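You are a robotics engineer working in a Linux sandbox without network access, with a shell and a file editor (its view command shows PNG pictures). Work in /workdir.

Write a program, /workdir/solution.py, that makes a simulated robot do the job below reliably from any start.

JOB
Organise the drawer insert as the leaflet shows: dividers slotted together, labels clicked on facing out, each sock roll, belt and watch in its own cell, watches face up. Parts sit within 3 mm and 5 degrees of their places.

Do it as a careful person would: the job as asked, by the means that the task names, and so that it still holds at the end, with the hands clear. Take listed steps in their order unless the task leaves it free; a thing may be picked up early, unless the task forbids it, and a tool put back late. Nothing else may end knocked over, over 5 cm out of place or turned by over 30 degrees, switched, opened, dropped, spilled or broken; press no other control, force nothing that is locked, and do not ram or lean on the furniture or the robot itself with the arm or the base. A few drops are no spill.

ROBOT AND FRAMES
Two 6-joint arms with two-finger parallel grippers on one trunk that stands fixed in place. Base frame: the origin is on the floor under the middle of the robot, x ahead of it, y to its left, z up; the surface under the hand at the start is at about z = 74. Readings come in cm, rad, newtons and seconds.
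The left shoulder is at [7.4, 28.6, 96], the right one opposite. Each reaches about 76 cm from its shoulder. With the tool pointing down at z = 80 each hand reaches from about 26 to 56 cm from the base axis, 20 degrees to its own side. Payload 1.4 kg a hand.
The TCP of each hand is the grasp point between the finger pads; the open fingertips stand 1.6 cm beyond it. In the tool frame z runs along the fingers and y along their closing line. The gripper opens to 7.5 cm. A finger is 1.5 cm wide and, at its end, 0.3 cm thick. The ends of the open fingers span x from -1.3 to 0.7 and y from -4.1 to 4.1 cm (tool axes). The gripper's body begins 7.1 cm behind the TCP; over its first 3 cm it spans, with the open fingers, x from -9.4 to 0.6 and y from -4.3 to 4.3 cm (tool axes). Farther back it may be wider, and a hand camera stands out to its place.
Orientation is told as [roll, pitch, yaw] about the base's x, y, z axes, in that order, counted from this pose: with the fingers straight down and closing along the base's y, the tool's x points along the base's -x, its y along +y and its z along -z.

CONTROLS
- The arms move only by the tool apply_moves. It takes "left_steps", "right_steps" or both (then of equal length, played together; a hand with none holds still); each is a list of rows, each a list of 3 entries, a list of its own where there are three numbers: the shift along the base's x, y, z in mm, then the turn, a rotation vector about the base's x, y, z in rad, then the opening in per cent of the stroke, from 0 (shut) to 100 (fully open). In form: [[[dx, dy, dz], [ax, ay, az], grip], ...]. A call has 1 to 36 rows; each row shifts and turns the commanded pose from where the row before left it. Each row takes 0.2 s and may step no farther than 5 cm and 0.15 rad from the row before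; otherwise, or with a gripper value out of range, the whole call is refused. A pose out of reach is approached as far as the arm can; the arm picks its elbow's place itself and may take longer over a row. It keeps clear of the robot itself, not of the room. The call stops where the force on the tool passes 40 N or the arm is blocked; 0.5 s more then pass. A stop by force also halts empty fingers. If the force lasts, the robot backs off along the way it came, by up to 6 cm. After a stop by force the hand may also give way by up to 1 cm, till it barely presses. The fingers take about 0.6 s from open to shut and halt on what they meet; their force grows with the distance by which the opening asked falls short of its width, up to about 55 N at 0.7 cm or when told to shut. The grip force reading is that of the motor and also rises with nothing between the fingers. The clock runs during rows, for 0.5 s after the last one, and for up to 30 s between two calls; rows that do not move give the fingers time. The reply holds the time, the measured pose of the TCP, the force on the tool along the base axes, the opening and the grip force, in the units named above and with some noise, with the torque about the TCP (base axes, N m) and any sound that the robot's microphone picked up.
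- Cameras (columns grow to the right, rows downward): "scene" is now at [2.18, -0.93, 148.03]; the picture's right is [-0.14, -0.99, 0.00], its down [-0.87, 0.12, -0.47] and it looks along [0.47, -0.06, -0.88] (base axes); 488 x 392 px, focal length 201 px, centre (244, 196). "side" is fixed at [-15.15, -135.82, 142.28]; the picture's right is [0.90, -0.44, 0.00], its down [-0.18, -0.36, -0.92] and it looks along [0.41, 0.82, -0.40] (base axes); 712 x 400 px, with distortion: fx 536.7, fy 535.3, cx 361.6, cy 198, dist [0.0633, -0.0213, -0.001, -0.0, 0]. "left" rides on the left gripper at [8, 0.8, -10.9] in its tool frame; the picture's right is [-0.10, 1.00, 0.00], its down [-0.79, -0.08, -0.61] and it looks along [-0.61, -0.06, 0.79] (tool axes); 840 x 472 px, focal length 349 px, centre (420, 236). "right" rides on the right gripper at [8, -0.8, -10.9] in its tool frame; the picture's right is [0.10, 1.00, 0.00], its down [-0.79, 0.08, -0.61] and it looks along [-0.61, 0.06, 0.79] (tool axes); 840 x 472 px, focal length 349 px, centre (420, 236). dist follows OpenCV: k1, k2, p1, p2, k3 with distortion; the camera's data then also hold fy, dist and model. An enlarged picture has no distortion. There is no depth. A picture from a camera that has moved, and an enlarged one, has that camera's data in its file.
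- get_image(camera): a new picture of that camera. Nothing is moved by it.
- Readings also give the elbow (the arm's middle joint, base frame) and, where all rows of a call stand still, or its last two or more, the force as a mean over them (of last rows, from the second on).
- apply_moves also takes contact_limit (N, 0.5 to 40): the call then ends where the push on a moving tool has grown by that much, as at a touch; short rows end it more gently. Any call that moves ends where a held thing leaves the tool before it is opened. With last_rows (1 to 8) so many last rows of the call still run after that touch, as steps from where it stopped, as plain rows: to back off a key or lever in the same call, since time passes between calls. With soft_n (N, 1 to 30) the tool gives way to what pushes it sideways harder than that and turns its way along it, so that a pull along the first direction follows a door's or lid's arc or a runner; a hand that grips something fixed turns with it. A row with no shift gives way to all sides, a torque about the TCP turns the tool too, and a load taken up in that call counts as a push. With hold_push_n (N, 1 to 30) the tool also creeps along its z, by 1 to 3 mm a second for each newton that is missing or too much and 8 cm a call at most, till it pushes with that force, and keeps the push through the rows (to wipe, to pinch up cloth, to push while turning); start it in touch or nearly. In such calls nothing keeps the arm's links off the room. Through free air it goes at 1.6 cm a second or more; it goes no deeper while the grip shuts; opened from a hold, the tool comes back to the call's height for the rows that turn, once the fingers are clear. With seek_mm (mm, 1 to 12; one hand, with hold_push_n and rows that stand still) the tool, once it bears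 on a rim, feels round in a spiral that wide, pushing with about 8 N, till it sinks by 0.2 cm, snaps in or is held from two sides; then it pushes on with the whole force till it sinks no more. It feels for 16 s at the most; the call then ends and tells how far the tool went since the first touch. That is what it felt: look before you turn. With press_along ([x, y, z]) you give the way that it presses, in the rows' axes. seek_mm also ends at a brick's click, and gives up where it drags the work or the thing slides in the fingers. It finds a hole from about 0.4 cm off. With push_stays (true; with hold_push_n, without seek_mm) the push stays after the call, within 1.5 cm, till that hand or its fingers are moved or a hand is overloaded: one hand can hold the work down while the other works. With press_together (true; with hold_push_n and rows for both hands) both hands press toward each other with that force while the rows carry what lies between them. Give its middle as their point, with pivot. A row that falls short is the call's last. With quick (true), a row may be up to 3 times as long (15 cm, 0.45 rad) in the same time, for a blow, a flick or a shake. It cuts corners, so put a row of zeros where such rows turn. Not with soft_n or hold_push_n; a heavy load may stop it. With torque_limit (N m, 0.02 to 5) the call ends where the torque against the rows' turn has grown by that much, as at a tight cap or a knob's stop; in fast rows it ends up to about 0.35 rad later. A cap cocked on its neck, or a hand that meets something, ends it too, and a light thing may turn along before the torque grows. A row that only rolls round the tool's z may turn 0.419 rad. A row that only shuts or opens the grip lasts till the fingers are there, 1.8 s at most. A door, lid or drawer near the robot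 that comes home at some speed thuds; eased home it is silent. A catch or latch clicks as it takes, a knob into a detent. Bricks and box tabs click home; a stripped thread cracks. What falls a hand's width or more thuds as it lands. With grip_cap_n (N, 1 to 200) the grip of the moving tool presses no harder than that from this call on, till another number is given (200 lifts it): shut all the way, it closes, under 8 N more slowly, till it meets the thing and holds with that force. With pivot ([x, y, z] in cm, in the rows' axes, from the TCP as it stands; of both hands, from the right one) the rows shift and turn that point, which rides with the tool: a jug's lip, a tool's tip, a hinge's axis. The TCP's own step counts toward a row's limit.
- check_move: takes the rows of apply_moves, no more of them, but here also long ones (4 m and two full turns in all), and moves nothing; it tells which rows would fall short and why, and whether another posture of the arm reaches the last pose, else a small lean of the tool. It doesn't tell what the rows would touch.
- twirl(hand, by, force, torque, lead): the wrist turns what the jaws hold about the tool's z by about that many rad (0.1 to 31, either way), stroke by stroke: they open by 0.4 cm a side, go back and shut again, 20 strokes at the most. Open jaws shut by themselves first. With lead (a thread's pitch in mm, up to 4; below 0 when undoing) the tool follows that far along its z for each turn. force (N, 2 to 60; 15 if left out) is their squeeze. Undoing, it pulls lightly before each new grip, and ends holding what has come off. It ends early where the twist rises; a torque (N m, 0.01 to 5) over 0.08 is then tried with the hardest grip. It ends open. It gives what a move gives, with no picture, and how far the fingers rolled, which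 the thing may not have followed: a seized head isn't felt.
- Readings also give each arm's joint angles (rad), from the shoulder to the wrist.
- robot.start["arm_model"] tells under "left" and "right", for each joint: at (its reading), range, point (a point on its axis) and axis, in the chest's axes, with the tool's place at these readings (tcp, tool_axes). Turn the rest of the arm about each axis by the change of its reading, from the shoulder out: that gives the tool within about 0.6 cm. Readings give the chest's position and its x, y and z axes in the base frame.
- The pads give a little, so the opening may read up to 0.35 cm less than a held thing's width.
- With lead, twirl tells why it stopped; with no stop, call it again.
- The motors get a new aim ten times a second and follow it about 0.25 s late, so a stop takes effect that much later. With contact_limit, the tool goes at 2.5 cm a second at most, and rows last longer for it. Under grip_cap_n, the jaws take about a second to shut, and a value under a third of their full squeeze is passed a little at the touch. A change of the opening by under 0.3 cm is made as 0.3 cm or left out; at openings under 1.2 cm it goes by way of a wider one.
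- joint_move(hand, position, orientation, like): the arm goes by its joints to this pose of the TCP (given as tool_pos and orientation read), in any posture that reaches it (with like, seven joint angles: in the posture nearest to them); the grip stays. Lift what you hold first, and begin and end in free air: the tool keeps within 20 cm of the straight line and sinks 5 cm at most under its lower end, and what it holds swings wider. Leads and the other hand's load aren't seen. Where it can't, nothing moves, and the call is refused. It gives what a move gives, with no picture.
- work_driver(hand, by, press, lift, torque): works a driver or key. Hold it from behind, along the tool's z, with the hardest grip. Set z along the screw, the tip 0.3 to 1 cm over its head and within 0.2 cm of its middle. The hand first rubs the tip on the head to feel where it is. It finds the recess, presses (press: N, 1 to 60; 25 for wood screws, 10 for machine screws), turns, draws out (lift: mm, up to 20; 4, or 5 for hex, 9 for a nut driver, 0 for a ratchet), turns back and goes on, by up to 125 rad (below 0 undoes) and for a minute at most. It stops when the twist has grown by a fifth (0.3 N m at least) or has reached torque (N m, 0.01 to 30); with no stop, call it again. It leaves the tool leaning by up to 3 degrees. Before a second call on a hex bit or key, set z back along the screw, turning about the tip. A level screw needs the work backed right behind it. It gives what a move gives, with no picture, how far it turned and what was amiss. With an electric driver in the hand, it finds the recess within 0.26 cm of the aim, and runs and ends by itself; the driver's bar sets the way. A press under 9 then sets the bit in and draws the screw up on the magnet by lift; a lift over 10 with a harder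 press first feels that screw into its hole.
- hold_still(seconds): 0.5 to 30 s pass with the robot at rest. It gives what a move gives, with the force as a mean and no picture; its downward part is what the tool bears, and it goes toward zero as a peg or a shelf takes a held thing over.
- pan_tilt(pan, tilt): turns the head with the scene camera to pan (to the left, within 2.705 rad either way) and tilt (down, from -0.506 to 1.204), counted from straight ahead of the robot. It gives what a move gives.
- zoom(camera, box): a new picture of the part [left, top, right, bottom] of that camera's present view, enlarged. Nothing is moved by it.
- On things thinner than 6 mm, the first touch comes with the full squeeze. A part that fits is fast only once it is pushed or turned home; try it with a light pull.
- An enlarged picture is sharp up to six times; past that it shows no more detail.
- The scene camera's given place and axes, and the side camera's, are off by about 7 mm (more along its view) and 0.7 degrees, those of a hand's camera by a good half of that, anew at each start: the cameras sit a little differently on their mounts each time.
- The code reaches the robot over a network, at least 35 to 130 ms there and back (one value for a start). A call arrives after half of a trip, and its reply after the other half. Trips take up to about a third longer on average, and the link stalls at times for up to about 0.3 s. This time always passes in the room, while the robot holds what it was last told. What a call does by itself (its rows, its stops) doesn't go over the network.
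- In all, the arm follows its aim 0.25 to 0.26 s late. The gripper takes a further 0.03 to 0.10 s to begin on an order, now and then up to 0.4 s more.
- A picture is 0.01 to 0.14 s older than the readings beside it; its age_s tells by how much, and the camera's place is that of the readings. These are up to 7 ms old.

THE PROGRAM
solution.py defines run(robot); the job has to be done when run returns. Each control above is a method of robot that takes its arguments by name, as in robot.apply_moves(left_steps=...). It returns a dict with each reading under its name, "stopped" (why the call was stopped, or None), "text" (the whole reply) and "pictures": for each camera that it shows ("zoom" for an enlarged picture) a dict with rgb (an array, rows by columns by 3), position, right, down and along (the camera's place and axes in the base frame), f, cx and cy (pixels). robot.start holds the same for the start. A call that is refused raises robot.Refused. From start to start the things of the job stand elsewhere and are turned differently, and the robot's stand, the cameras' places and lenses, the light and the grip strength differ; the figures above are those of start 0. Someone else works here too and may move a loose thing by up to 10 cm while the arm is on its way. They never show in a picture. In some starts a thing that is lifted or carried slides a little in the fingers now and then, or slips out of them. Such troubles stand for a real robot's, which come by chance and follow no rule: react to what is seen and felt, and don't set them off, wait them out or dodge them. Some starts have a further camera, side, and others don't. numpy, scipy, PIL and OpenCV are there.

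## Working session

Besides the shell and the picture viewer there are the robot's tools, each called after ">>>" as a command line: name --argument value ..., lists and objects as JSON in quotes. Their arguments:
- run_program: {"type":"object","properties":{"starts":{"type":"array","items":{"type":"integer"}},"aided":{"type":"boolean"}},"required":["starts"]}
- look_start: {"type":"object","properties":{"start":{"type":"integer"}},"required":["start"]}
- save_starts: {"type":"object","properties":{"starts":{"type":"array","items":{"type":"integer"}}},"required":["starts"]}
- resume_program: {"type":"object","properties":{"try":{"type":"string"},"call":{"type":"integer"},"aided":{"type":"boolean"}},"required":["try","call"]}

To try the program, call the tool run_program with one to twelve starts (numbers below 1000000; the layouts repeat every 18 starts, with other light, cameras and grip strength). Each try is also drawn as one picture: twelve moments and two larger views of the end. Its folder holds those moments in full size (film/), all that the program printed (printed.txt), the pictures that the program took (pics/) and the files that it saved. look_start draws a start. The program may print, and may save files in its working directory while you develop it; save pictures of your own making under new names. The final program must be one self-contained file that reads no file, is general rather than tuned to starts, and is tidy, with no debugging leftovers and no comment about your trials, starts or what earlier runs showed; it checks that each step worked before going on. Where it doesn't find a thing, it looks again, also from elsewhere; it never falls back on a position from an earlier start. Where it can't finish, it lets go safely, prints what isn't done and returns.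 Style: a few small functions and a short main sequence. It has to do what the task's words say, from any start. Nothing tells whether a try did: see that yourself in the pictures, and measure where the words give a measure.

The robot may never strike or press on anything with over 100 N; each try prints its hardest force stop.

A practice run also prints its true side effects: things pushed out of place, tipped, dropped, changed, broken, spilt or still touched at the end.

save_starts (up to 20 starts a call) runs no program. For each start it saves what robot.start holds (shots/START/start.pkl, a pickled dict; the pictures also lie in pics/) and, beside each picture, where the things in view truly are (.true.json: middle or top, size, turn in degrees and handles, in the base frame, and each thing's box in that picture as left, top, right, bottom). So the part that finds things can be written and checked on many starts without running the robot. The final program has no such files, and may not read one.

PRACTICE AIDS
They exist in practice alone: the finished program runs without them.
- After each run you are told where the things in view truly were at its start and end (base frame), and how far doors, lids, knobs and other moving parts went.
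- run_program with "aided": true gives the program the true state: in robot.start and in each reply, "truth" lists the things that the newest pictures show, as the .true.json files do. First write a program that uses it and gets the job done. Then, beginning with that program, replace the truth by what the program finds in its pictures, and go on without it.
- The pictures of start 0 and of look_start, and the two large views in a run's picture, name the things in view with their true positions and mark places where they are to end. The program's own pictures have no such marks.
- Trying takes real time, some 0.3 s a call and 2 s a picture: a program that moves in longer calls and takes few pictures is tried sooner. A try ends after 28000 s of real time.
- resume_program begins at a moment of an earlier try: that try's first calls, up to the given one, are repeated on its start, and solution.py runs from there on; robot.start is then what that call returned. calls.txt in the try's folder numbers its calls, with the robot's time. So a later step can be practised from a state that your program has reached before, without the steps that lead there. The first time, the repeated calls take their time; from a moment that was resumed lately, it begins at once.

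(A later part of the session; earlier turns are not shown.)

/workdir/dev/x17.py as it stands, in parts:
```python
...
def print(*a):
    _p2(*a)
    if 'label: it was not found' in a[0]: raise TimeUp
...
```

>>> run_program --starts '[217,223,226,227,228,229,230,234,235,239,242]'

```text
start 217: the program ran to its end; ended at 2945 s after 1399 calls; force stops 0; side effects: none; picture: runs/059_start217/film.png
truly, at the start (base frame, cm): drawer insert middle [45.9, -4.0, 78.0], turned -91.0 degrees; long divider middle [48.2, 16.4, 76.8], turned -1.0 degrees; long divider middle [48.2, 20.2, 76.8], turned -1.0 degrees; short divider middle [48.3, 24.0, 76.8], turned -1.0 degrees; short divider middle [48.4, 27.8, 76.8], turned -1.0 degrees; short divider middle [48.4, 31.6, 76.8], turned -1.0 degrees; sock roll middle [51.9, -26.1, 77.2], turned -97.0 degrees; sock roll middle [34.4, -34.7, 77.2], turned -91.0 degrees; sock roll middle [51.7, -43.7, 77.2], turned -85.0 degrees; sock roll middle [43.2, -26.0, 77.2], turned -97.0 degrees; sock roll middle [60.5, -35.1, 77.2], turned -91.0 degrees; sock roll middle [43.0, -43.6, 77.2], turned -85.0 degrees; coiled belt middle [60.6, -48.8, 76.2], turned 144.0 degrees; coiled belt middle [34.5, -25.9, 76.3], turned 19.0 degrees; coiled belt middle [43.1, -34.8, 76.3], turned 129.0 degrees; padded watch middle [62.1, -25.4, 77.0], turned 55.0 degrees
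truly, at the end (base frame, cm): drawer insert middle [45.2, -3.7, 78.0], turned -90.0 degrees; long divider middle [49.1, -3.7, 77.6], turned -90.0 degrees; long divider middle [41.2, -3.7, 77.6], turned -90.0 degrees; short divider middle [45.1, -11.3, 77.6], turned 0.0 degrees; short divider middle [45.1, -3.7, 77.6], turned 0.0 degrees; short divider middle [45.2, 3.7, 77.6], turned 0.0 degrees; sock roll middle [53.1, 7.5, 78.0], turned -91.0 degrees; sock roll middle [45.2, 7.4, 78.0], turned -91.0 degrees; sock roll middle [37.2, 7.6, 78.0], turned 91.0 degrees; sock roll middle [53.2, 0.0, 78.0], turned -90.0 degrees; sock roll middle [45.1, 0.0, 78.0], turned -89.0 degrees; sock roll middle [37.2, 0.1, 78.0], turned 92.0 degrees; coiled belt middle [53.3, -7.5, 77.1], turned -122.0 degrees; coiled belt middle [45.2, -7.6, 77.1], turned 80.0 degrees; coiled belt middle [37.1, -7.5, 77.1], turned -139.0 degrees; padded watch middle [53.1, -15.1, 77.8], turned 89.0 degrees
pink label: the left arm stopped: stopped in row 8 (left hand): the held thing left the tool; the commanded pose is now the measured one
white sock: it is not where it was
white sock: it is not where it was
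gold watch: the hand has caught on something
The drawer insert is organised.

start 223: the program ran to its end; ended at 2613 s after 1210 calls; force stops 0; side effects: none; picture: runs/059_start223/film.png
truly, at the start (base frame, cm): drawer insert middle [45.5, -4.0, 78.0], turned -90.0 degrees; long divider middle [47.5, 16.5, 76.8], turned 0.0 degrees; long divider middle [47.5, 20.3, 76.8], turned 0.0 degrees; short divider middle [47.5, 24.1, 76.8], turned 0.0 degrees; short divider middle [47.5, 27.9, 76.8], turned 0.0 degrees; short divider middle [47.5, 31.7, 76.8], turned 0.0 degrees; sock roll middle [51.9, -26.0, 77.2], turned -96.0 degrees; sock roll middle [31.8, -39.0, 77.2], turned -148.0 degrees; sock roll middle [51.9, -43.6, 77.2], turned -84.0 degrees; sock roll middle [43.2, -26.0, 77.2], turned -96.0 degrees; sock roll middle [60.6, -34.8, 77.2], turned -90.0 degrees; sock roll middle [42.3, -45.5, 77.2], turned 7.0 degrees; coiled belt middle [62.1, -46.1, 76.3], turned -130.0 degrees; coiled belt middle [32.0, -29.2, 76.3], turned 178.0 degrees; coiled belt middle [43.2, -34.8, 76.3], turned 130.0 degrees; padded watch middle [60.6, -26.0, 77.0], turned -90.0 degrees
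truly, at the end (base frame, cm): drawer insert middle [45.5, -3.9, 78.0], turned -90.0 degrees; long divider middle [49.4, -3.9, 77.6], turned -90.0 degrees; long divider middle [41.5, -3.9, 77.6], turned -90.0 degrees; short divider middle [45.5, -11.4, 77.6], turned 0.0 degrees; short divider middle [45.5, -3.9, 77.6], turned 0.0 degrees; short divider middle [45.5, 3.6, 77.6], turned 0.0 degrees; sock roll middle [53.4, 7.3, 78.0], turned -91.0 degrees; sock roll middle [45.6, 7.2, 78.0], turned -91.0 degrees; sock roll middle [37.5, 7.2, 78.0], turned 90.0 degrees; sock roll middle [53.6, -0.2, 78.0], turned -90.0 degrees; sock roll middle [45.5, -0.1, 78.0], turned -90.0 degrees; sock roll middle [37.6, -0.2, 78.0], turned 90.0 degrees; coiled belt middle [53.5, -7.6, 77.1], turned -74.0 degrees; coiled belt middle [45.4, -7.7, 77.1], turned 11.0 degrees; coiled belt middle [37.4, -7.7, 77.1], turned -110.0 degrees; padded watch middle [53.5, -15.2, 77.8], turned -89.0 degrees
red watch: the fingers did not catch it
The drawer insert is organised.

start 226: the program ran to its end; ended at 2342 s after 1046 calls; force stops 0; side effects: none; picture: runs/059_start226/film.png
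truly, at the start (base frame, cm): drawer insert middle [40.5, 1.0, 78.0], turned -90.0 degrees; long divider middle [42.5, 21.5, 76.8], turned 0.0 degrees; long divider middle [42.5, 25.3, 76.8], turned 0.0 degrees; short divider middle [42.5, 29.1, 76.8], turned 0.0 degrees; short divider middle [42.5, 32.9, 76.8], turned 0.0 degrees; short divider middle [42.5, 36.7, 76.8], turned 0.0 degrees; sock roll middle [46.9, -21.0, 77.2], turned -96.0 degrees; sock roll middle [29.5, -29.8, 77.2], turned -90.0 degrees; sock roll middle [46.9, -38.6, 77.2], turned -84.0 degrees; sock roll middle [38.2, -21.0, 77.2], turned -96.0 degrees; sock roll middle [54.7, -30.8, 77.2], turned -33.0 degrees; sock roll middle [38.2, -38.6, 77.2], turned -84.0 degrees; coiled belt middle [57.2, -41.8, 76.3], turned 132.0 degrees; coiled belt middle [30.5, -20.7, 76.3], turned -7.0 degrees; coiled belt middle [38.2, -29.8, 76.3], turned 130.0 degrees; padded watch middle [55.6, -21.0, 77.0], turned -90.0 degrees
truly, at the end (base frame, cm): drawer insert middle [40.5, 1.1, 78.0], turned -90.0 degrees; long divider middle [44.5, 1.1, 77.6], turned -90.0 degrees; long divider middle [36.5, 1.1, 77.6], turned -90.0 degrees; short divider middle [40.5, -6.4, 77.6], turned 0.0 degrees; short divider middle [40.5, 1.1, 77.6], turned 0.0 degrees; short divider middle [40.5, 8.6, 77.6], turned 0.0 degrees; sock roll middle [48.6, 12.2, 78.0], turned -89.0 degrees; sock roll middle [40.5, 12.2, 78.0], turned -90.0 degrees; sock roll middle [32.5, 12.4, 78.0], turned 89.0 degrees; sock roll middle [48.5, 4.7, 78.0], turned -91.0 degrees; sock roll middle [40.5, 4.8, 78.0], turned 88.0 degrees; sock roll middle [32.6, 4.9, 78.0], turned 90.0 degrees; coiled belt middle [48.6, -2.6, 77.1], turned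 -152.0 degrees; coiled belt middle [40.6, -2.6, 77.1], turned 83.0 degrees; coiled belt middle [32.5, -2.6, 77.1], turned -125.0 degrees; padded watch middle [48.5, -10.2, 77.8], turned -91.0 degrees
The drawer insert is organised.

start 227: the program ran to its end; ended at 2681 s after 1242 calls; force stops 0; side effects: none; picture: runs/059_start227/film.png
truly, at the start (base frame, cm): drawer insert middle [45.5, 6.0, 78.0], turned -90.0 degrees; long divider middle [47.5, 26.5, 76.8], turned 0.0 degrees; long divider middle [47.5, 30.3, 76.8], turned 0.0 degrees; short divider middle [47.5, 34.1, 76.8], turned 0.0 degrees; short divider middle [47.5, 37.9, 76.8], turned 0.0 degrees; short divider middle [47.5, 41.7, 76.8], turned 0.0 degrees; sock roll middle [51.9, -16.0, 77.2], turned -96.0 degrees; sock roll middle [34.5, -24.8, 77.2], turned -90.0 degrees; sock roll middle [51.9, -33.6, 77.2], turned -84.0 degrees; sock roll middle [43.2, -16.0, 77.2], turned -96.0 degrees; sock roll middle [59.5, -31.2, 77.2], turned -106.0 degrees; sock roll middle [43.2, -33.6, 77.2], turned -84.0 degrees; coiled belt middle [61.9, -42.4, 75.5], turned 108.0 degrees; coiled belt middle [34.5, -16.0, 76.3], turned 20.0 degrees; coiled belt middle [43.2, -24.8, 76.3], turned 130.0 degrees; padded watch middle [59.8, -18.8, 77.0], turned 15.0 degrees
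truly, at the end (base frame, cm): drawer insert middle [45.5, 6.0, 78.0], turned -90.0 degrees; long divider middle [49.5, 6.0, 77.6], turned -90.0 degrees; long divider middle [41.5, 6.0, 77.6], turned -90.0 degrees; short divider middle [45.5, -1.5, 77.6], turned 0.0 degrees; short divider middle [45.5, 6.0, 77.6], turned 0.0 degrees; short divider middle [45.5, 13.5, 77.6], turned 0.0 degrees; sock roll middle [53.5, 17.3, 78.0], turned -91.0 degrees; sock roll middle [45.4, 17.3, 78.0], turned -91.0 degrees; sock roll middle [37.6, 17.1, 78.0], turned 89.0 degrees; sock roll middle [53.5, 9.7, 78.0], turned -90.0 degrees; sock roll middle [45.6, 9.8, 78.0], turned -90.0 degrees; sock roll middle [37.5, 9.8, 78.0], turned 90.0 degrees; coiled belt middle [53.4, 2.3, 77.1], turned -174.0 degrees; coiled belt middle [45.6, 2.3, 77.1], turned 35.0 degrees; coiled belt middle [37.6, 2.3, 77.1], turned 70.0 degrees; padded watch middle [53.4, -5.2, 77.8], turned 91.0 degrees
black belt: the right arm stopped: stopped in row 9 (right hand): the held thing left the tool; the commanded pose is now the measured one
The drawer insert is organised.

start 228: the program ran to its end; ended at 2717 s after 1218 calls; force stops 0; side effects: none; picture: runs/059_start228/film.png
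truly, at the start (base frame, cm): drawer insert middle [50.4, -3.5, 78.0], turned -92.0 degrees; long divider middle [53.0, 17.0, 76.8], turned -2.0 degrees; long divider middle [53.1, 20.8, 76.8], turned -2.0 degrees; short divider middle [53.2, 24.6, 76.8], turned -2.0 degrees; short divider middle [53.4, 28.4, 76.8], turned -2.0 degrees; short divider middle [53.5, 32.2, 76.8], turned -2.0 degrees; sock roll middle [56.2, -25.6, 77.2], turned -98.0 degrees; sock roll middle [38.6, -33.9, 77.2], turned -92.0 degrees; sock roll middle [55.7, -43.2, 77.2], turned -86.0 degrees; sock roll middle [47.5, -25.4, 77.2], turned -98.0 degrees; sock roll middle [64.7, -34.7, 77.2], turned -92.0 degrees; sock roll middle [47.0, -43.0, 77.2], turned -86.0 degrees; coiled belt middle [61.1, -52.8, 75.5], turned 11.0 degrees; coiled belt middle [35.9, -25.7, 76.3], turned 85.0 degrees; coiled belt middle [47.3, -34.2, 76.3], turned 128.0 degrees; padded watch middle [64.9, -25.9, 77.0], turned -92.0 degrees
truly, at the end (base frame, cm): drawer insert middle [50.4, -3.4, 78.0], turned -92.0 degrees; long divider middle [54.4, -3.5, 77.6], turned -92.0 degrees; long divider middle [46.5, -3.3, 77.6], turned -92.0 degrees; short divider middle [50.2, -10.9, 77.6], turned -2.0 degrees; short divider middle [50.5, -3.4, 77.6], turned -2.0 degrees; short divider middle [50.7, 4.1, 77.6], turned -2.0 degrees; sock roll middle [58.7, 7.6, 78.0], turned 87.0 degrees; sock roll middle [50.8, 7.9, 78.0], turned -93.0 degrees; sock roll middle [42.8, 8.1, 78.0], turned -92.0 degrees; sock roll middle [58.4, 0.1, 78.0], turned -93.0 degrees; sock roll middle [50.4, 0.3, 78.0], turned -91.0 degrees; sock roll middle [42.5, 0.7, 78.0], turned 88.0 degrees; coiled belt middle [58.3, -7.3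, 77.1], turned 101.0 degrees; coiled belt middle [50.3, -7.2, 77.1], turned 118.0 degrees; coiled belt middle [42.4, -6.9, 77.1], turned -80.0 degrees; padded watch middle [58.1, -14.9, 77.8], turned -92.0 degrees
red sock: the right arm stopped: stopped in row 11 (right hand): the held thing left the tool; the commanded pose is now the measured one
The drawer insert is organised.

start 229: the program ran to its end; ended at 3310 s after 1443 calls; force stops 0; side effects: none; picture: runs/059_start229/film.png
truly, at the start (base frame, cm): drawer insert middle [45.5, 11.0, 78.0], turned -90.0 degrees; long divider middle [47.5, 31.5, 76.8], turned 0.0 degrees; long divider middle [47.5, 35.3, 76.8], turned 0.0 degrees; short divider middle [47.5, 39.1, 76.8], turned 0.0 degrees; short divider middle [47.5, 42.9, 76.8], turned 0.0 degrees; short divider middle [47.5, 46.7, 76.8], turned 0.0 degrees; sock roll middle [51.9, -11.0, 77.2], turned -96.0 degrees; sock roll middle [34.5, -19.8, 77.2], turned -90.0 degrees; sock roll middle [51.9, -28.6, 77.2], turned -84.0 degrees; sock roll middle [43.2, -11.0, 77.2], turned -96.0 degrees; sock roll middle [60.6, -19.8, 77.2], turned -90.0 degrees; sock roll middle [43.6, -30.3, 77.2], turned -58.0 degrees; coiled belt middle [62.8, -32.3, 76.3], turned -76.0 degrees; coiled belt middle [34.5, -11.0, 76.3], turned 20.0 degrees; coiled belt middle [43.2, -19.8, 76.3], turned 130.0 degrees; padded watch middle [60.6, -11.0, 77.0], turned -90.0 degrees
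truly, at the end (base frame, cm): drawer insert middle [45.5, 11.0, 78.0], turned -90.0 degrees; long divider middle [49.5, 11.0, 77.6], turned -90.0 degrees; long divider middle [41.5, 11.0, 77.6], turned -90.0 degrees; short divider middle [45.5, 3.5, 77.6], turned 0.0 degrees; short divider middle [45.5, 11.0, 77.6], turned 0.0 degrees; short divider middle [45.5, 18.5, 77.6], turned 0.0 degrees; sock roll middle [53.6, 22.2, 78.0], turned 90.0 degrees; sock roll middle [45.5, 22.3, 78.0], turned -89.0 degrees; sock roll middle [37.5, 22.3, 78.0], turned -90.0 degrees; sock roll middle [53.4, 14.8, 78.0], turned -92.0 degrees; sock roll middle [45.6, 14.7, 78.0], turned -91.0 degrees; sock roll middle [37.6, 14.8, 78.0], turned 90.0 degrees; coiled belt middle [53.4, 7.3, 77.1], turned -67.0 degrees; coiled belt middle [45.6, 7.3, 77.1], turned 65.0 degrees; coiled belt middle [37.7, 7.3, 77.1], turned -110.0 degrees; padded watch middle [53.4, -0.3, 77.8], turned 90.0 degrees
white sock: it is not where it was
white sock: the hand has caught on something
gold watch: the right arm stopped: stopped in row 7 (right hand): the held thing left the tool; the commanded pose is now the measured one
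The drawer insert is organised.

start 230: the program ran to its end; ended at 2540 s after 1158 calls; force stops 0; side effects: none; picture: runs/059_start230/film.png
truly, at the start (base frame, cm): drawer insert middle [45.5, 6.0, 78.0], turned -90.0 degrees; long divider middle [47.5, 26.5, 76.8], turned 0.0 degrees; long divider middle [47.5, 30.3, 76.8], turned 0.0 degrees; short divider middle [47.5, 34.1, 76.8], turned 0.0 degrees; short divider middle [47.5, 37.9, 76.8], turned 0.0 degrees; short divider middle [47.5, 41.7, 76.8], turned 0.0 degrees; sock roll middle [51.9, -16.0, 77.2], turned -96.0 degrees; sock roll middle [34.5, -24.8, 77.2], turned -90.0 degrees; sock roll middle [51.9, -33.6, 77.2], turned -84.0 degrees; sock roll middle [43.2, -16.0, 77.2], turned -96.0 degrees; sock roll middle [60.1, -19.6, 77.2], turned -54.0 degrees; sock roll middle [40.5, -34.5, 77.2], turned 7.0 degrees; coiled belt middle [60.6, -33.6, 76.3], turned -90.0 degrees; coiled belt middle [34.5, -16.0, 76.3], turned 20.0 degrees; coiled belt middle [43.2, -24.8, 76.3], turned 130.0 degrees; padded watch middle [55.6, -43.5, 76.2], turned 174.0 degrees
truly, at the end (base frame, cm): drawer insert middle [45.4, 6.0, 78.0], turned -90.0 degrees; long divider middle [49.4, 6.1, 77.6], turned -90.0 degrees; long divider middle [41.4, 6.1, 77.6], turned -90.0 degrees; short divider middle [45.4, -1.5, 77.6], turned 0.0 degrees; short divider middle [45.4, 6.0, 77.6], turned 0.0 degrees; short divider middle [45.4, 13.5, 77.6], turned 0.0 degrees; sock roll middle [53.4, 17.4, 78.0], turned -90.0 degrees; sock roll middle [45.4, 17.2, 78.0], turned -91.0 degrees; sock roll middle [37.4, 17.3, 78.0], turned 90.0 degrees; sock roll middle [53.3, 9.8, 78.0], turned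 -89.0 degrees; sock roll middle [45.5, 9.6, 78.0], turned -89.0 degrees; sock roll middle [37.4, 9.7, 78.0], turned 90.0 degrees; coiled belt middle [53.5, 2.3, 77.1], turned 0.0 degrees; coiled belt middle [45.6, 2.5, 77.1], turned 64.0 degrees; coiled belt middle [37.5, 2.4, 77.1], turned -155.0 degrees; padded watch middle [53.4, -5.2, 77.8], turned -89.0 degrees
The drawer insert is organised.

start 234: the program ran to its end; ended at 2825 s after 1293 calls; force stops 0; side effects: none; picture: runs/059_start234/film.png
truly, at the start (base frame, cm): drawer insert middle [35.5, -4.0, 78.0], turned -90.0 degrees; long divider middle [37.5, 16.5, 76.8], turned 0.0 degrees; long divider middle [37.5, 20.3, 76.8], turned 0.0 degrees; short divider middle [37.5, 24.1, 76.8], turned 0.0 degrees; short divider middle [37.5, 27.9, 76.8], turned 0.0 degrees; short divider middle [37.5, 31.7, 76.8], turned 0.0 degrees; sock roll middle [41.9, -26.0, 77.2], turned -96.0 degrees; sock roll middle [24.5, -34.8, 77.2], turned -90.0 degrees; sock roll middle [41.9, -43.6, 77.2], turned -84.0 degrees; sock roll middle [33.2, -26.0, 77.2], turned -96.0 degrees; sock roll middle [50.6, -30.6, 77.2], turned 127.0 degrees; sock roll middle [33.8, -45.8, 77.2], turned -98.0 degrees; coiled belt middle [50.6, -43.6, 76.3], turned -90.0 degrees; coiled belt middle [24.5, -26.0, 76.3], turned 20.0 degrees; coiled belt middle [33.2, -34.8, 76.3], turned 130.0 degrees; padded watch middle [53.0, -53.6, 76.2], turned 159.0 degrees
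truly, at the end (base frame, cm): drawer insert middle [35.5, -3.9, 78.0], turned -90.0 degrees; long divider middle [39.5, -3.9, 77.6], turned -90.0 degrees; long divider middle [31.5, -3.9, 77.6], turned -90.0 degrees; short divider middle [35.4, -11.4, 77.6], turned 0.0 degrees; short divider middle [35.4, -3.9, 77.6], turned 0.0 degrees; short divider middle [35.5, 3.6, 77.6], turned 0.0 degrees; sock roll middle [43.5, 7.4, 78.0], turned -89.0 degrees; sock roll middle [35.5, 7.2, 78.0], turned 90.0 degrees; sock roll middle [27.4, 7.4, 78.0], turned 90.0 degrees; sock roll middle [43.5, -0.1, 78.0], turned -91.0 degrees; sock roll middle [35.4, -0.1, 78.0], turned -90.0 degrees; sock roll middle [27.5, -0.1, 78.0], turned 90.0 degrees; coiled belt middle [43.4, -7.6, 77.1], turned 105.0 degrees; coiled belt middle [35.3, -7.6, 77.1], turned -168.0 degrees; coiled belt middle [27.6, -7.5, 77.1], turned -125.0 degrees; padded watch middle [43.5, -15.1, 77.8], turned -88.0 degrees
yellow label: the fingers did not catch it
grey sock: it has shifted too far in the fingers
brown belt: it is not where it was
The drawer insert is organised.

start 235: the program ran to its end; ended at 2514 s after 1155 calls; force stops 0; side effects: none; picture: runs/059_start235/film.png
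truly, at the start (base frame, cm): drawer insert middle [45.9, -4.0, 78.0], turned -91.0 degrees; long divider middle [48.2, 16.4, 76.8], turned -1.0 degrees; long divider middle [48.2, 20.2, 76.8], turned -1.0 degrees; short divider middle [48.3, 24.0, 76.8], turned -1.0 degrees; short divider middle [48.4, 27.8, 76.8], turned -1.0 degrees; short divider middle [48.4, 31.6, 76.8], turned -1.0 degrees; sock roll middle [51.9, -26.1, 77.2], turned -97.0 degrees; sock roll middle [34.4, -34.7, 77.2], turned -91.0 degrees; sock roll middle [51.7, -43.7, 77.2], turned -85.0 degrees; sock roll middle [43.2, -26.0, 77.2], turned -97.0 degrees; sock roll middle [60.5, -35.1, 77.2], turned -91.0 degrees; sock roll middle [43.0, -43.6, 77.2], turned -85.0 degrees; coiled belt middle [60.6, -48.8, 76.2], turned 144.0 degrees; coiled belt middle [34.5, -25.9, 76.3], turned 19.0 degrees; coiled belt middle [43.1, -34.8, 76.3], turned 129.0 degrees; padded watch middle [62.1, -25.4, 77.0], turned 55.0 degrees
truly, at the end (base frame, cm): drawer insert middle [45.9, -4.0, 78.0], turned -91.0 degrees; long divider middle [49.9, -4.1, 77.6], turned -91.0 degrees; long divider middle [41.9, -3.9, 77.6], turned -91.0 degrees; short divider middle [45.8, -11.5, 77.6], turned -1.0 degrees; short divider middle [45.8, -4.0, 77.6], turned -1.0 degrees; short divider middle [46.0, 3.5, 77.6], turned -1.0 degrees; sock roll middle [54.2, 7.1, 78.0], turned 89.0 degrees; sock roll middle [46.2, 7.1, 78.0], turned -90.0 degrees; sock roll middle [38.1, 7.4, 78.0], turned 89.0 degrees; sock roll middle [53.9, -0.5, 78.0], turned -92.0 degrees; sock roll middle [46.0, -0.2, 78.0], turned -91.0 degrees; sock roll middle [38.0, -0.1, 78.0], turned 89.0 degrees; coiled belt middle [53.8, -7.9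, 77.1], turned -124.0 degrees; coiled belt middle [45.9, -7.8, 77.1], turned 78.0 degrees; coiled belt middle [37.8, -7.6, 77.1], turned -96.0 degrees; padded watch middle [53.9, -15.4, 77.8], turned 87.0 degrees
white sock: it is not where it was
The drawer insert is organised.

start 239: the program ran to its end; ended at 2610 s after 1205 calls; force stops 0; side effects: none; picture: runs/059_start239/film.png
truly, at the start (base frame, cm): drawer insert middle [45.5, 11.0, 78.0], turned -90.0 degrees; long divider middle [47.5, 31.5, 76.8], turned 0.0 degrees; long divider middle [47.5, 35.3, 76.8], turned 0.0 degrees; short divider middle [47.5, 39.1, 76.8], turned 0.0 degrees; short divider middle [47.5, 42.9, 76.8], turned 0.0 degrees; short divider middle [47.5, 46.7, 76.8], turned 0.0 degrees; sock roll middle [51.9, -11.0, 77.2], turned -96.0 degrees; sock roll middle [31.5, -20.2, 77.2], turned -99.0 degrees; sock roll middle [51.9, -28.6, 77.2], turned -84.0 degrees; sock roll middle [43.2, -11.0, 77.2], turned -96.0 degrees; sock roll middle [52.9, -37.8, 76.4], turned 26.0 degrees; sock roll middle [43.2, -28.6, 77.2], turned -84.0 degrees; coiled belt middle [59.4, -22.9, 76.3], turned 72.0 degrees; coiled belt middle [33.0, -11.8, 76.3], turned 79.0 degrees; coiled belt middle [43.2, -19.8, 76.3], turned 130.0 degrees; padded watch middle [63.1, -9.2, 77.0], turned 120.0 degrees
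truly, at the end (base frame, cm): drawer insert middle [45.5, 11.1, 78.0], turned -90.0 degrees; long divider middle [49.5, 11.1, 77.6], turned -90.0 degrees; long divider middle [41.5, 11.1, 77.6], turned -90.0 degrees; short divider middle [45.4, 3.6, 77.6], turned 0.0 degrees; short divider middle [45.5, 11.1, 77.6], turned 0.0 degrees; short divider middle [45.5, 18.6, 77.6], turned 0.0 degrees; sock roll middle [53.6, 22.2, 78.0], turned -91.0 degrees; sock roll middle [45.4, 22.3, 78.0], turned 90.0 degrees; sock roll middle [37.5, 22.3, 78.0], turned 91.0 degrees; sock roll middle [53.6, 14.9, 78.0], turned -91.0 degrees; sock roll middle [45.6, 14.7, 78.0], turned 89.0 degrees; sock roll middle [37.5, 14.8, 78.0], turned -91.0 degrees; coiled belt middle [53.6, 7.3, 77.1], turned 57.0 degrees; coiled belt middle [45.5, 7.3, 77.1], turned -71.0 degrees; coiled belt middle [37.3, 7.3, 77.1], turned -170.0 degrees; padded watch middle [53.5, -0.1, 77.8], turned 89.0 degrees
blue watch: it is not where it was
The drawer insert is organised.

start 242: the program ran to its end; ended at 2634 s after 1167 calls; force stops 0; side effects: none; picture: runs/059_start242/film.png
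truly, at the start (base frame, cm): drawer insert middle [35.5, 6.0, 78.0], turned -90.0 degrees; long divider middle [37.5, 26.5, 76.8], turned 0.0 degrees; long divider middle [37.5, 30.3, 76.8], turned 0.0 degrees; short divider middle [37.5, 34.1, 76.8], turned 0.0 degrees; short divider middle [37.5, 37.9, 76.8], turned 0.0 degrees; short divider middle [37.5, 41.7, 76.8], turned 0.0 degrees; sock roll middle [41.9, -16.0, 77.2], turned -96.0 degrees; sock roll middle [24.6, -26.9, 77.2], turned 15.0 degrees; sock roll middle [41.9, -33.6, 77.2], turned -84.0 degrees; sock roll middle [33.2, -16.0, 77.2], turned -96.0 degrees; sock roll middle [51.5, -29.4, 77.2], turned 112.0 degrees; sock roll middle [28.9, -37.3, 77.2], turned -101.0 degrees; coiled belt middle [47.1, -43.5, 75.5], turned 95.0 degrees; coiled belt middle [24.5, -16.0, 76.3], turned 20.0 degrees; coiled belt middle [33.2, -24.8, 76.3], turned 130.0 degrees; padded watch middle [50.9, -13.7, 77.0], turned -173.0 degrees
truly, at the end (base frame, cm): drawer insert middle [35.5, 6.1, 78.0], turned -90.0 degrees; long divider middle [39.5, 6.1, 77.6], turned -90.0 degrees; long divider middle [31.5, 6.1, 77.6], turned -90.0 degrees; short divider middle [35.4, -1.4, 77.6], turned 0.0 degrees; short divider middle [35.4, 6.0, 77.6], turned 0.0 degrees; short divider middle [35.4, 13.6, 77.6], turned 0.0 degrees; sock roll middle [43.5, 17.4, 78.0], turned -90.0 degrees; sock roll middle [35.6, 17.3, 78.0], turned 90.0 degrees; sock roll middle [27.6, 17.3, 78.0], turned 90.0 degrees; sock roll middle [43.3, 9.8, 78.0], turned -91.0 degrees; sock roll middle [35.4, 9.7, 78.0], turned -90.0 degrees; sock roll middle [27.4, 9.8, 78.0], turned 91.0 degrees; coiled belt middle [43.5, 2.3, 77.1], turned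 99.0 degrees; coiled belt middle [35.4, 2.4, 77.1], turned 110.0 degrees; coiled belt middle [27.5, 2.3, 77.1], turned -125.0 degrees; padded watch middle [43.6, -5.2, 77.8], turned -91.0 degrees
The drawer insert is organised.
```

```bash
cd /workdir; python - <<'E'
import numpy as np
R={217:((45.2,-3.7,-.3),"53.1 7.5 45.2 7.4 37.2 7.6 53.2 0 45.1 0 37.2 .1 53.3 -7.5 45.2 -7.6 37.1 -7.5 53.1 -15.1"),
223:((45.5,-3.9,0),"53.4 7.3 45.6 7.2 37.5 7.2 53.6 -.2 45.5 -.1 37.6 -.2 53.5 -7.6 45.4 -7.7 37.4 -7.7 53.5 -15.2"),
226:((40.5,1.1,0),"48.6 12.2 40.5 12.2 32.5 12.4 48.5 4.7 40.5 4.8 32.6 4.9 48.6 -2.6 40.6 -2.6 32.5 -2.6 48.5 -10.2"),
227:((45.5,6,0),"53.5 17.3 45.4 17.3 37.6 17.1 53.5 9.7 45.6 9.8 37.5 9.8 53.4 2.3 45.6 2.3 37.6 2.3 53.4 -5.2"),
228:((50.4,-3.4,-1.7),"58.7 7.6 50.8 7.9 42.8 8.1 58.4 .1 50.4 .3 42.5 .7 58.3 -7.3 50.3 -7.2 42.4 -6.9 58.1 -14.9"),
229:((45.5,11,0),"53.6 22.2 45.5 22.3 37.5 22.3 53.4 14.8 45.6 14.7 37.6 14.8 53.4 7.3 45.6 7.3 37.7 7.3 53.4 -.3"),
230:((45.4,6,0),"53.4 17.4 45.4 17.2 37.4 17.3 53.3 9.8 45.5 9.6 37.4 9.7 53.5 2.3 45.6 2.5 37.5 2.4 53.4 -5.2"),
234:((35.5,-3.9,0),"43.5 7.4 35.5 7.2 27.4 7.4 43.5 -.1 35.4 -.1 27.5 -.1 43.4 -7.6 35.3 -7.6 27.6 -7.5 43.5 -15.1"),
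235:((45.9,-4,-.9),"54.2 7.1 46.2 7.1 38.1 7.4 53.9 -.5 46 -.2 38 -.1 53.8 -7.9 45.9 -7.8 37.8 -7.6 53.9 -15.4"),
239:((45.5,11.1,0),"53.6 22.2 45.4 22.3 37.5 22.3 53.6 14.9 45.6 14.7 37.5 14.8 53.6 7.3 45.5 7.3 37.3 7.3 53.5 -.1"),
242:((35.5,6.1,0),"43.5 17.4 35.6 17.3 27.6 17.3 43.3 9.8 35.4 9.7 27.4 9.8 43.5 2.3 35.4 2.4 27.5 2.3 43.6 -5.2")}
C=np.array([complex(x,y) for y in (11.25,3.75,-3.75,-11.25) for x in (8,0,-8)])[:10]
for s,((x,y,a),t) in R.items():
    P=np.array(t.split(),float).reshape(-1,2)@[1,1j]; e=abs(P-complex(x,y)-C*np.exp(1j*np.radians(a)))*10; print(s,e.round(1),e.max().round(1))
E
cat dev/ends.py; python dev/ends.py 059; cmp solution.py final_v7.py && cmp solution.py runs/059_start242/solution.py && echo same
```

```text
217 [1.6 1.6 0.6 0.2 1.3 0.2 1.2 1.5 1.2 1.2] 1.6
223 [1.1 1.8 1.5 1.1 0.5 1.1 0.5 1.1 1.1 0.5] 1.8
226 [1.8 1.5 0.5 1.5 0.5 1.1 1.1 1.1 0.5 0.5] 1.8
227 [0.5 1.1 1.8 0.5 1.1 0.5 1.1 1.1 1.1 1.1] 1.8
228 [0.3 0.9 0.7 1.1 1.2 1.2 0.9 0.5 1.1 0.4] 1.2
229 [1.1 0.5 0.5 1.1 1.1 1.1 1.1 1.1 2.1 1.1] 2.1
230 [1.5 0.5 0.5 1.1 1.8 0.5 1.1 3.2 1.8 0.5] 3.2
234 [0.5 1.5 1.1 0.5 1.1 0.5 1.1 2.1 1.8 0.5] 2.1
235 [1.3 1.9 0.3 1.4 0.7 0.5 0.5 0.8 0.5 1.8] 1.9
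239 [1.8 1.1 0.5 1.1 1.8 0.5 1.1 0.5 2.1 0.5] 2.1
242 [0.5 1.1 1.1 2.1 1.8 1.1 0.5 1.1 0.5 1.1] 2.1
import sys, glob, re, os
from PIL import Image, ImageDraw
runs = sorted(glob.glob(f'runs/{sys.argv[1]}_start*'), key=lambda r: int(r.split('start')[1]))
if len(sys.argv) > 2: runs = runs[int(sys.argv[2]):int(sys.argv[3])]
tiles = []
for r in runs:
    fs = sorted(glob.glob(r + '/pics/*_zoom.png'), key=lambda f: int(os.path.basename(f).split('_')[0]))
    im = Image.open(fs[-1]).convert('RGB')
    w, h = im.size
    im = im.crop((int(w*.14), int(h*.16), int(w*.86), int(h*.86))).resize((480, 375), Image.LANCZOS)
    ImageDraw.Draw(im).text((4, 4), r[5:] + ' ' + os.path.basename(fs[-1]), fill=(255, 0, 0))
    tiles.append(im)
n = 3
out = Image.new('RGB', (480*n, 375*((len(tiles)+n-1)//n)))
for k, t in enumerate(tiles): out.paste(t, (480*(k % n), 375*(k//n)))
out.save('dev/t.png'); print(out.size, w, h)
(1440, 1500) 488 392
same
```

View /workdir/dev/t.png

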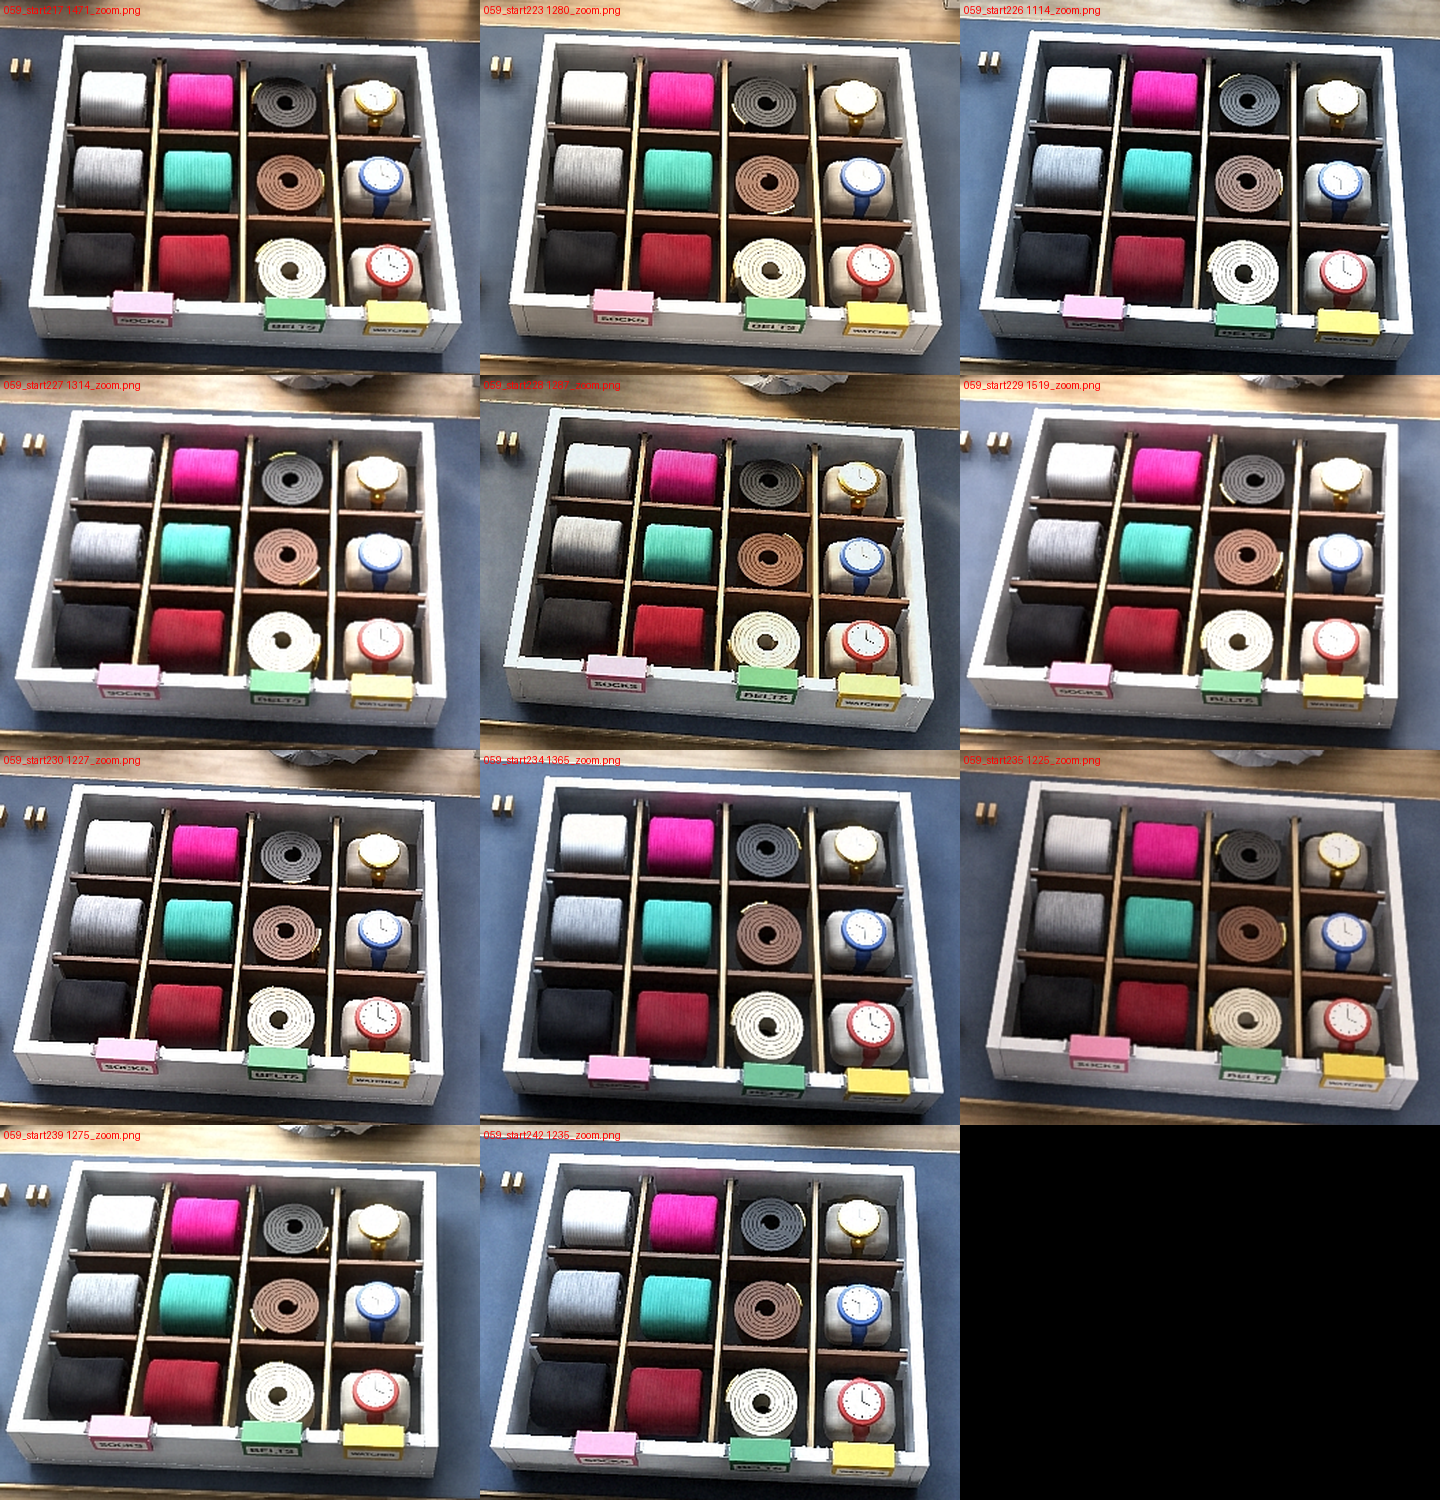

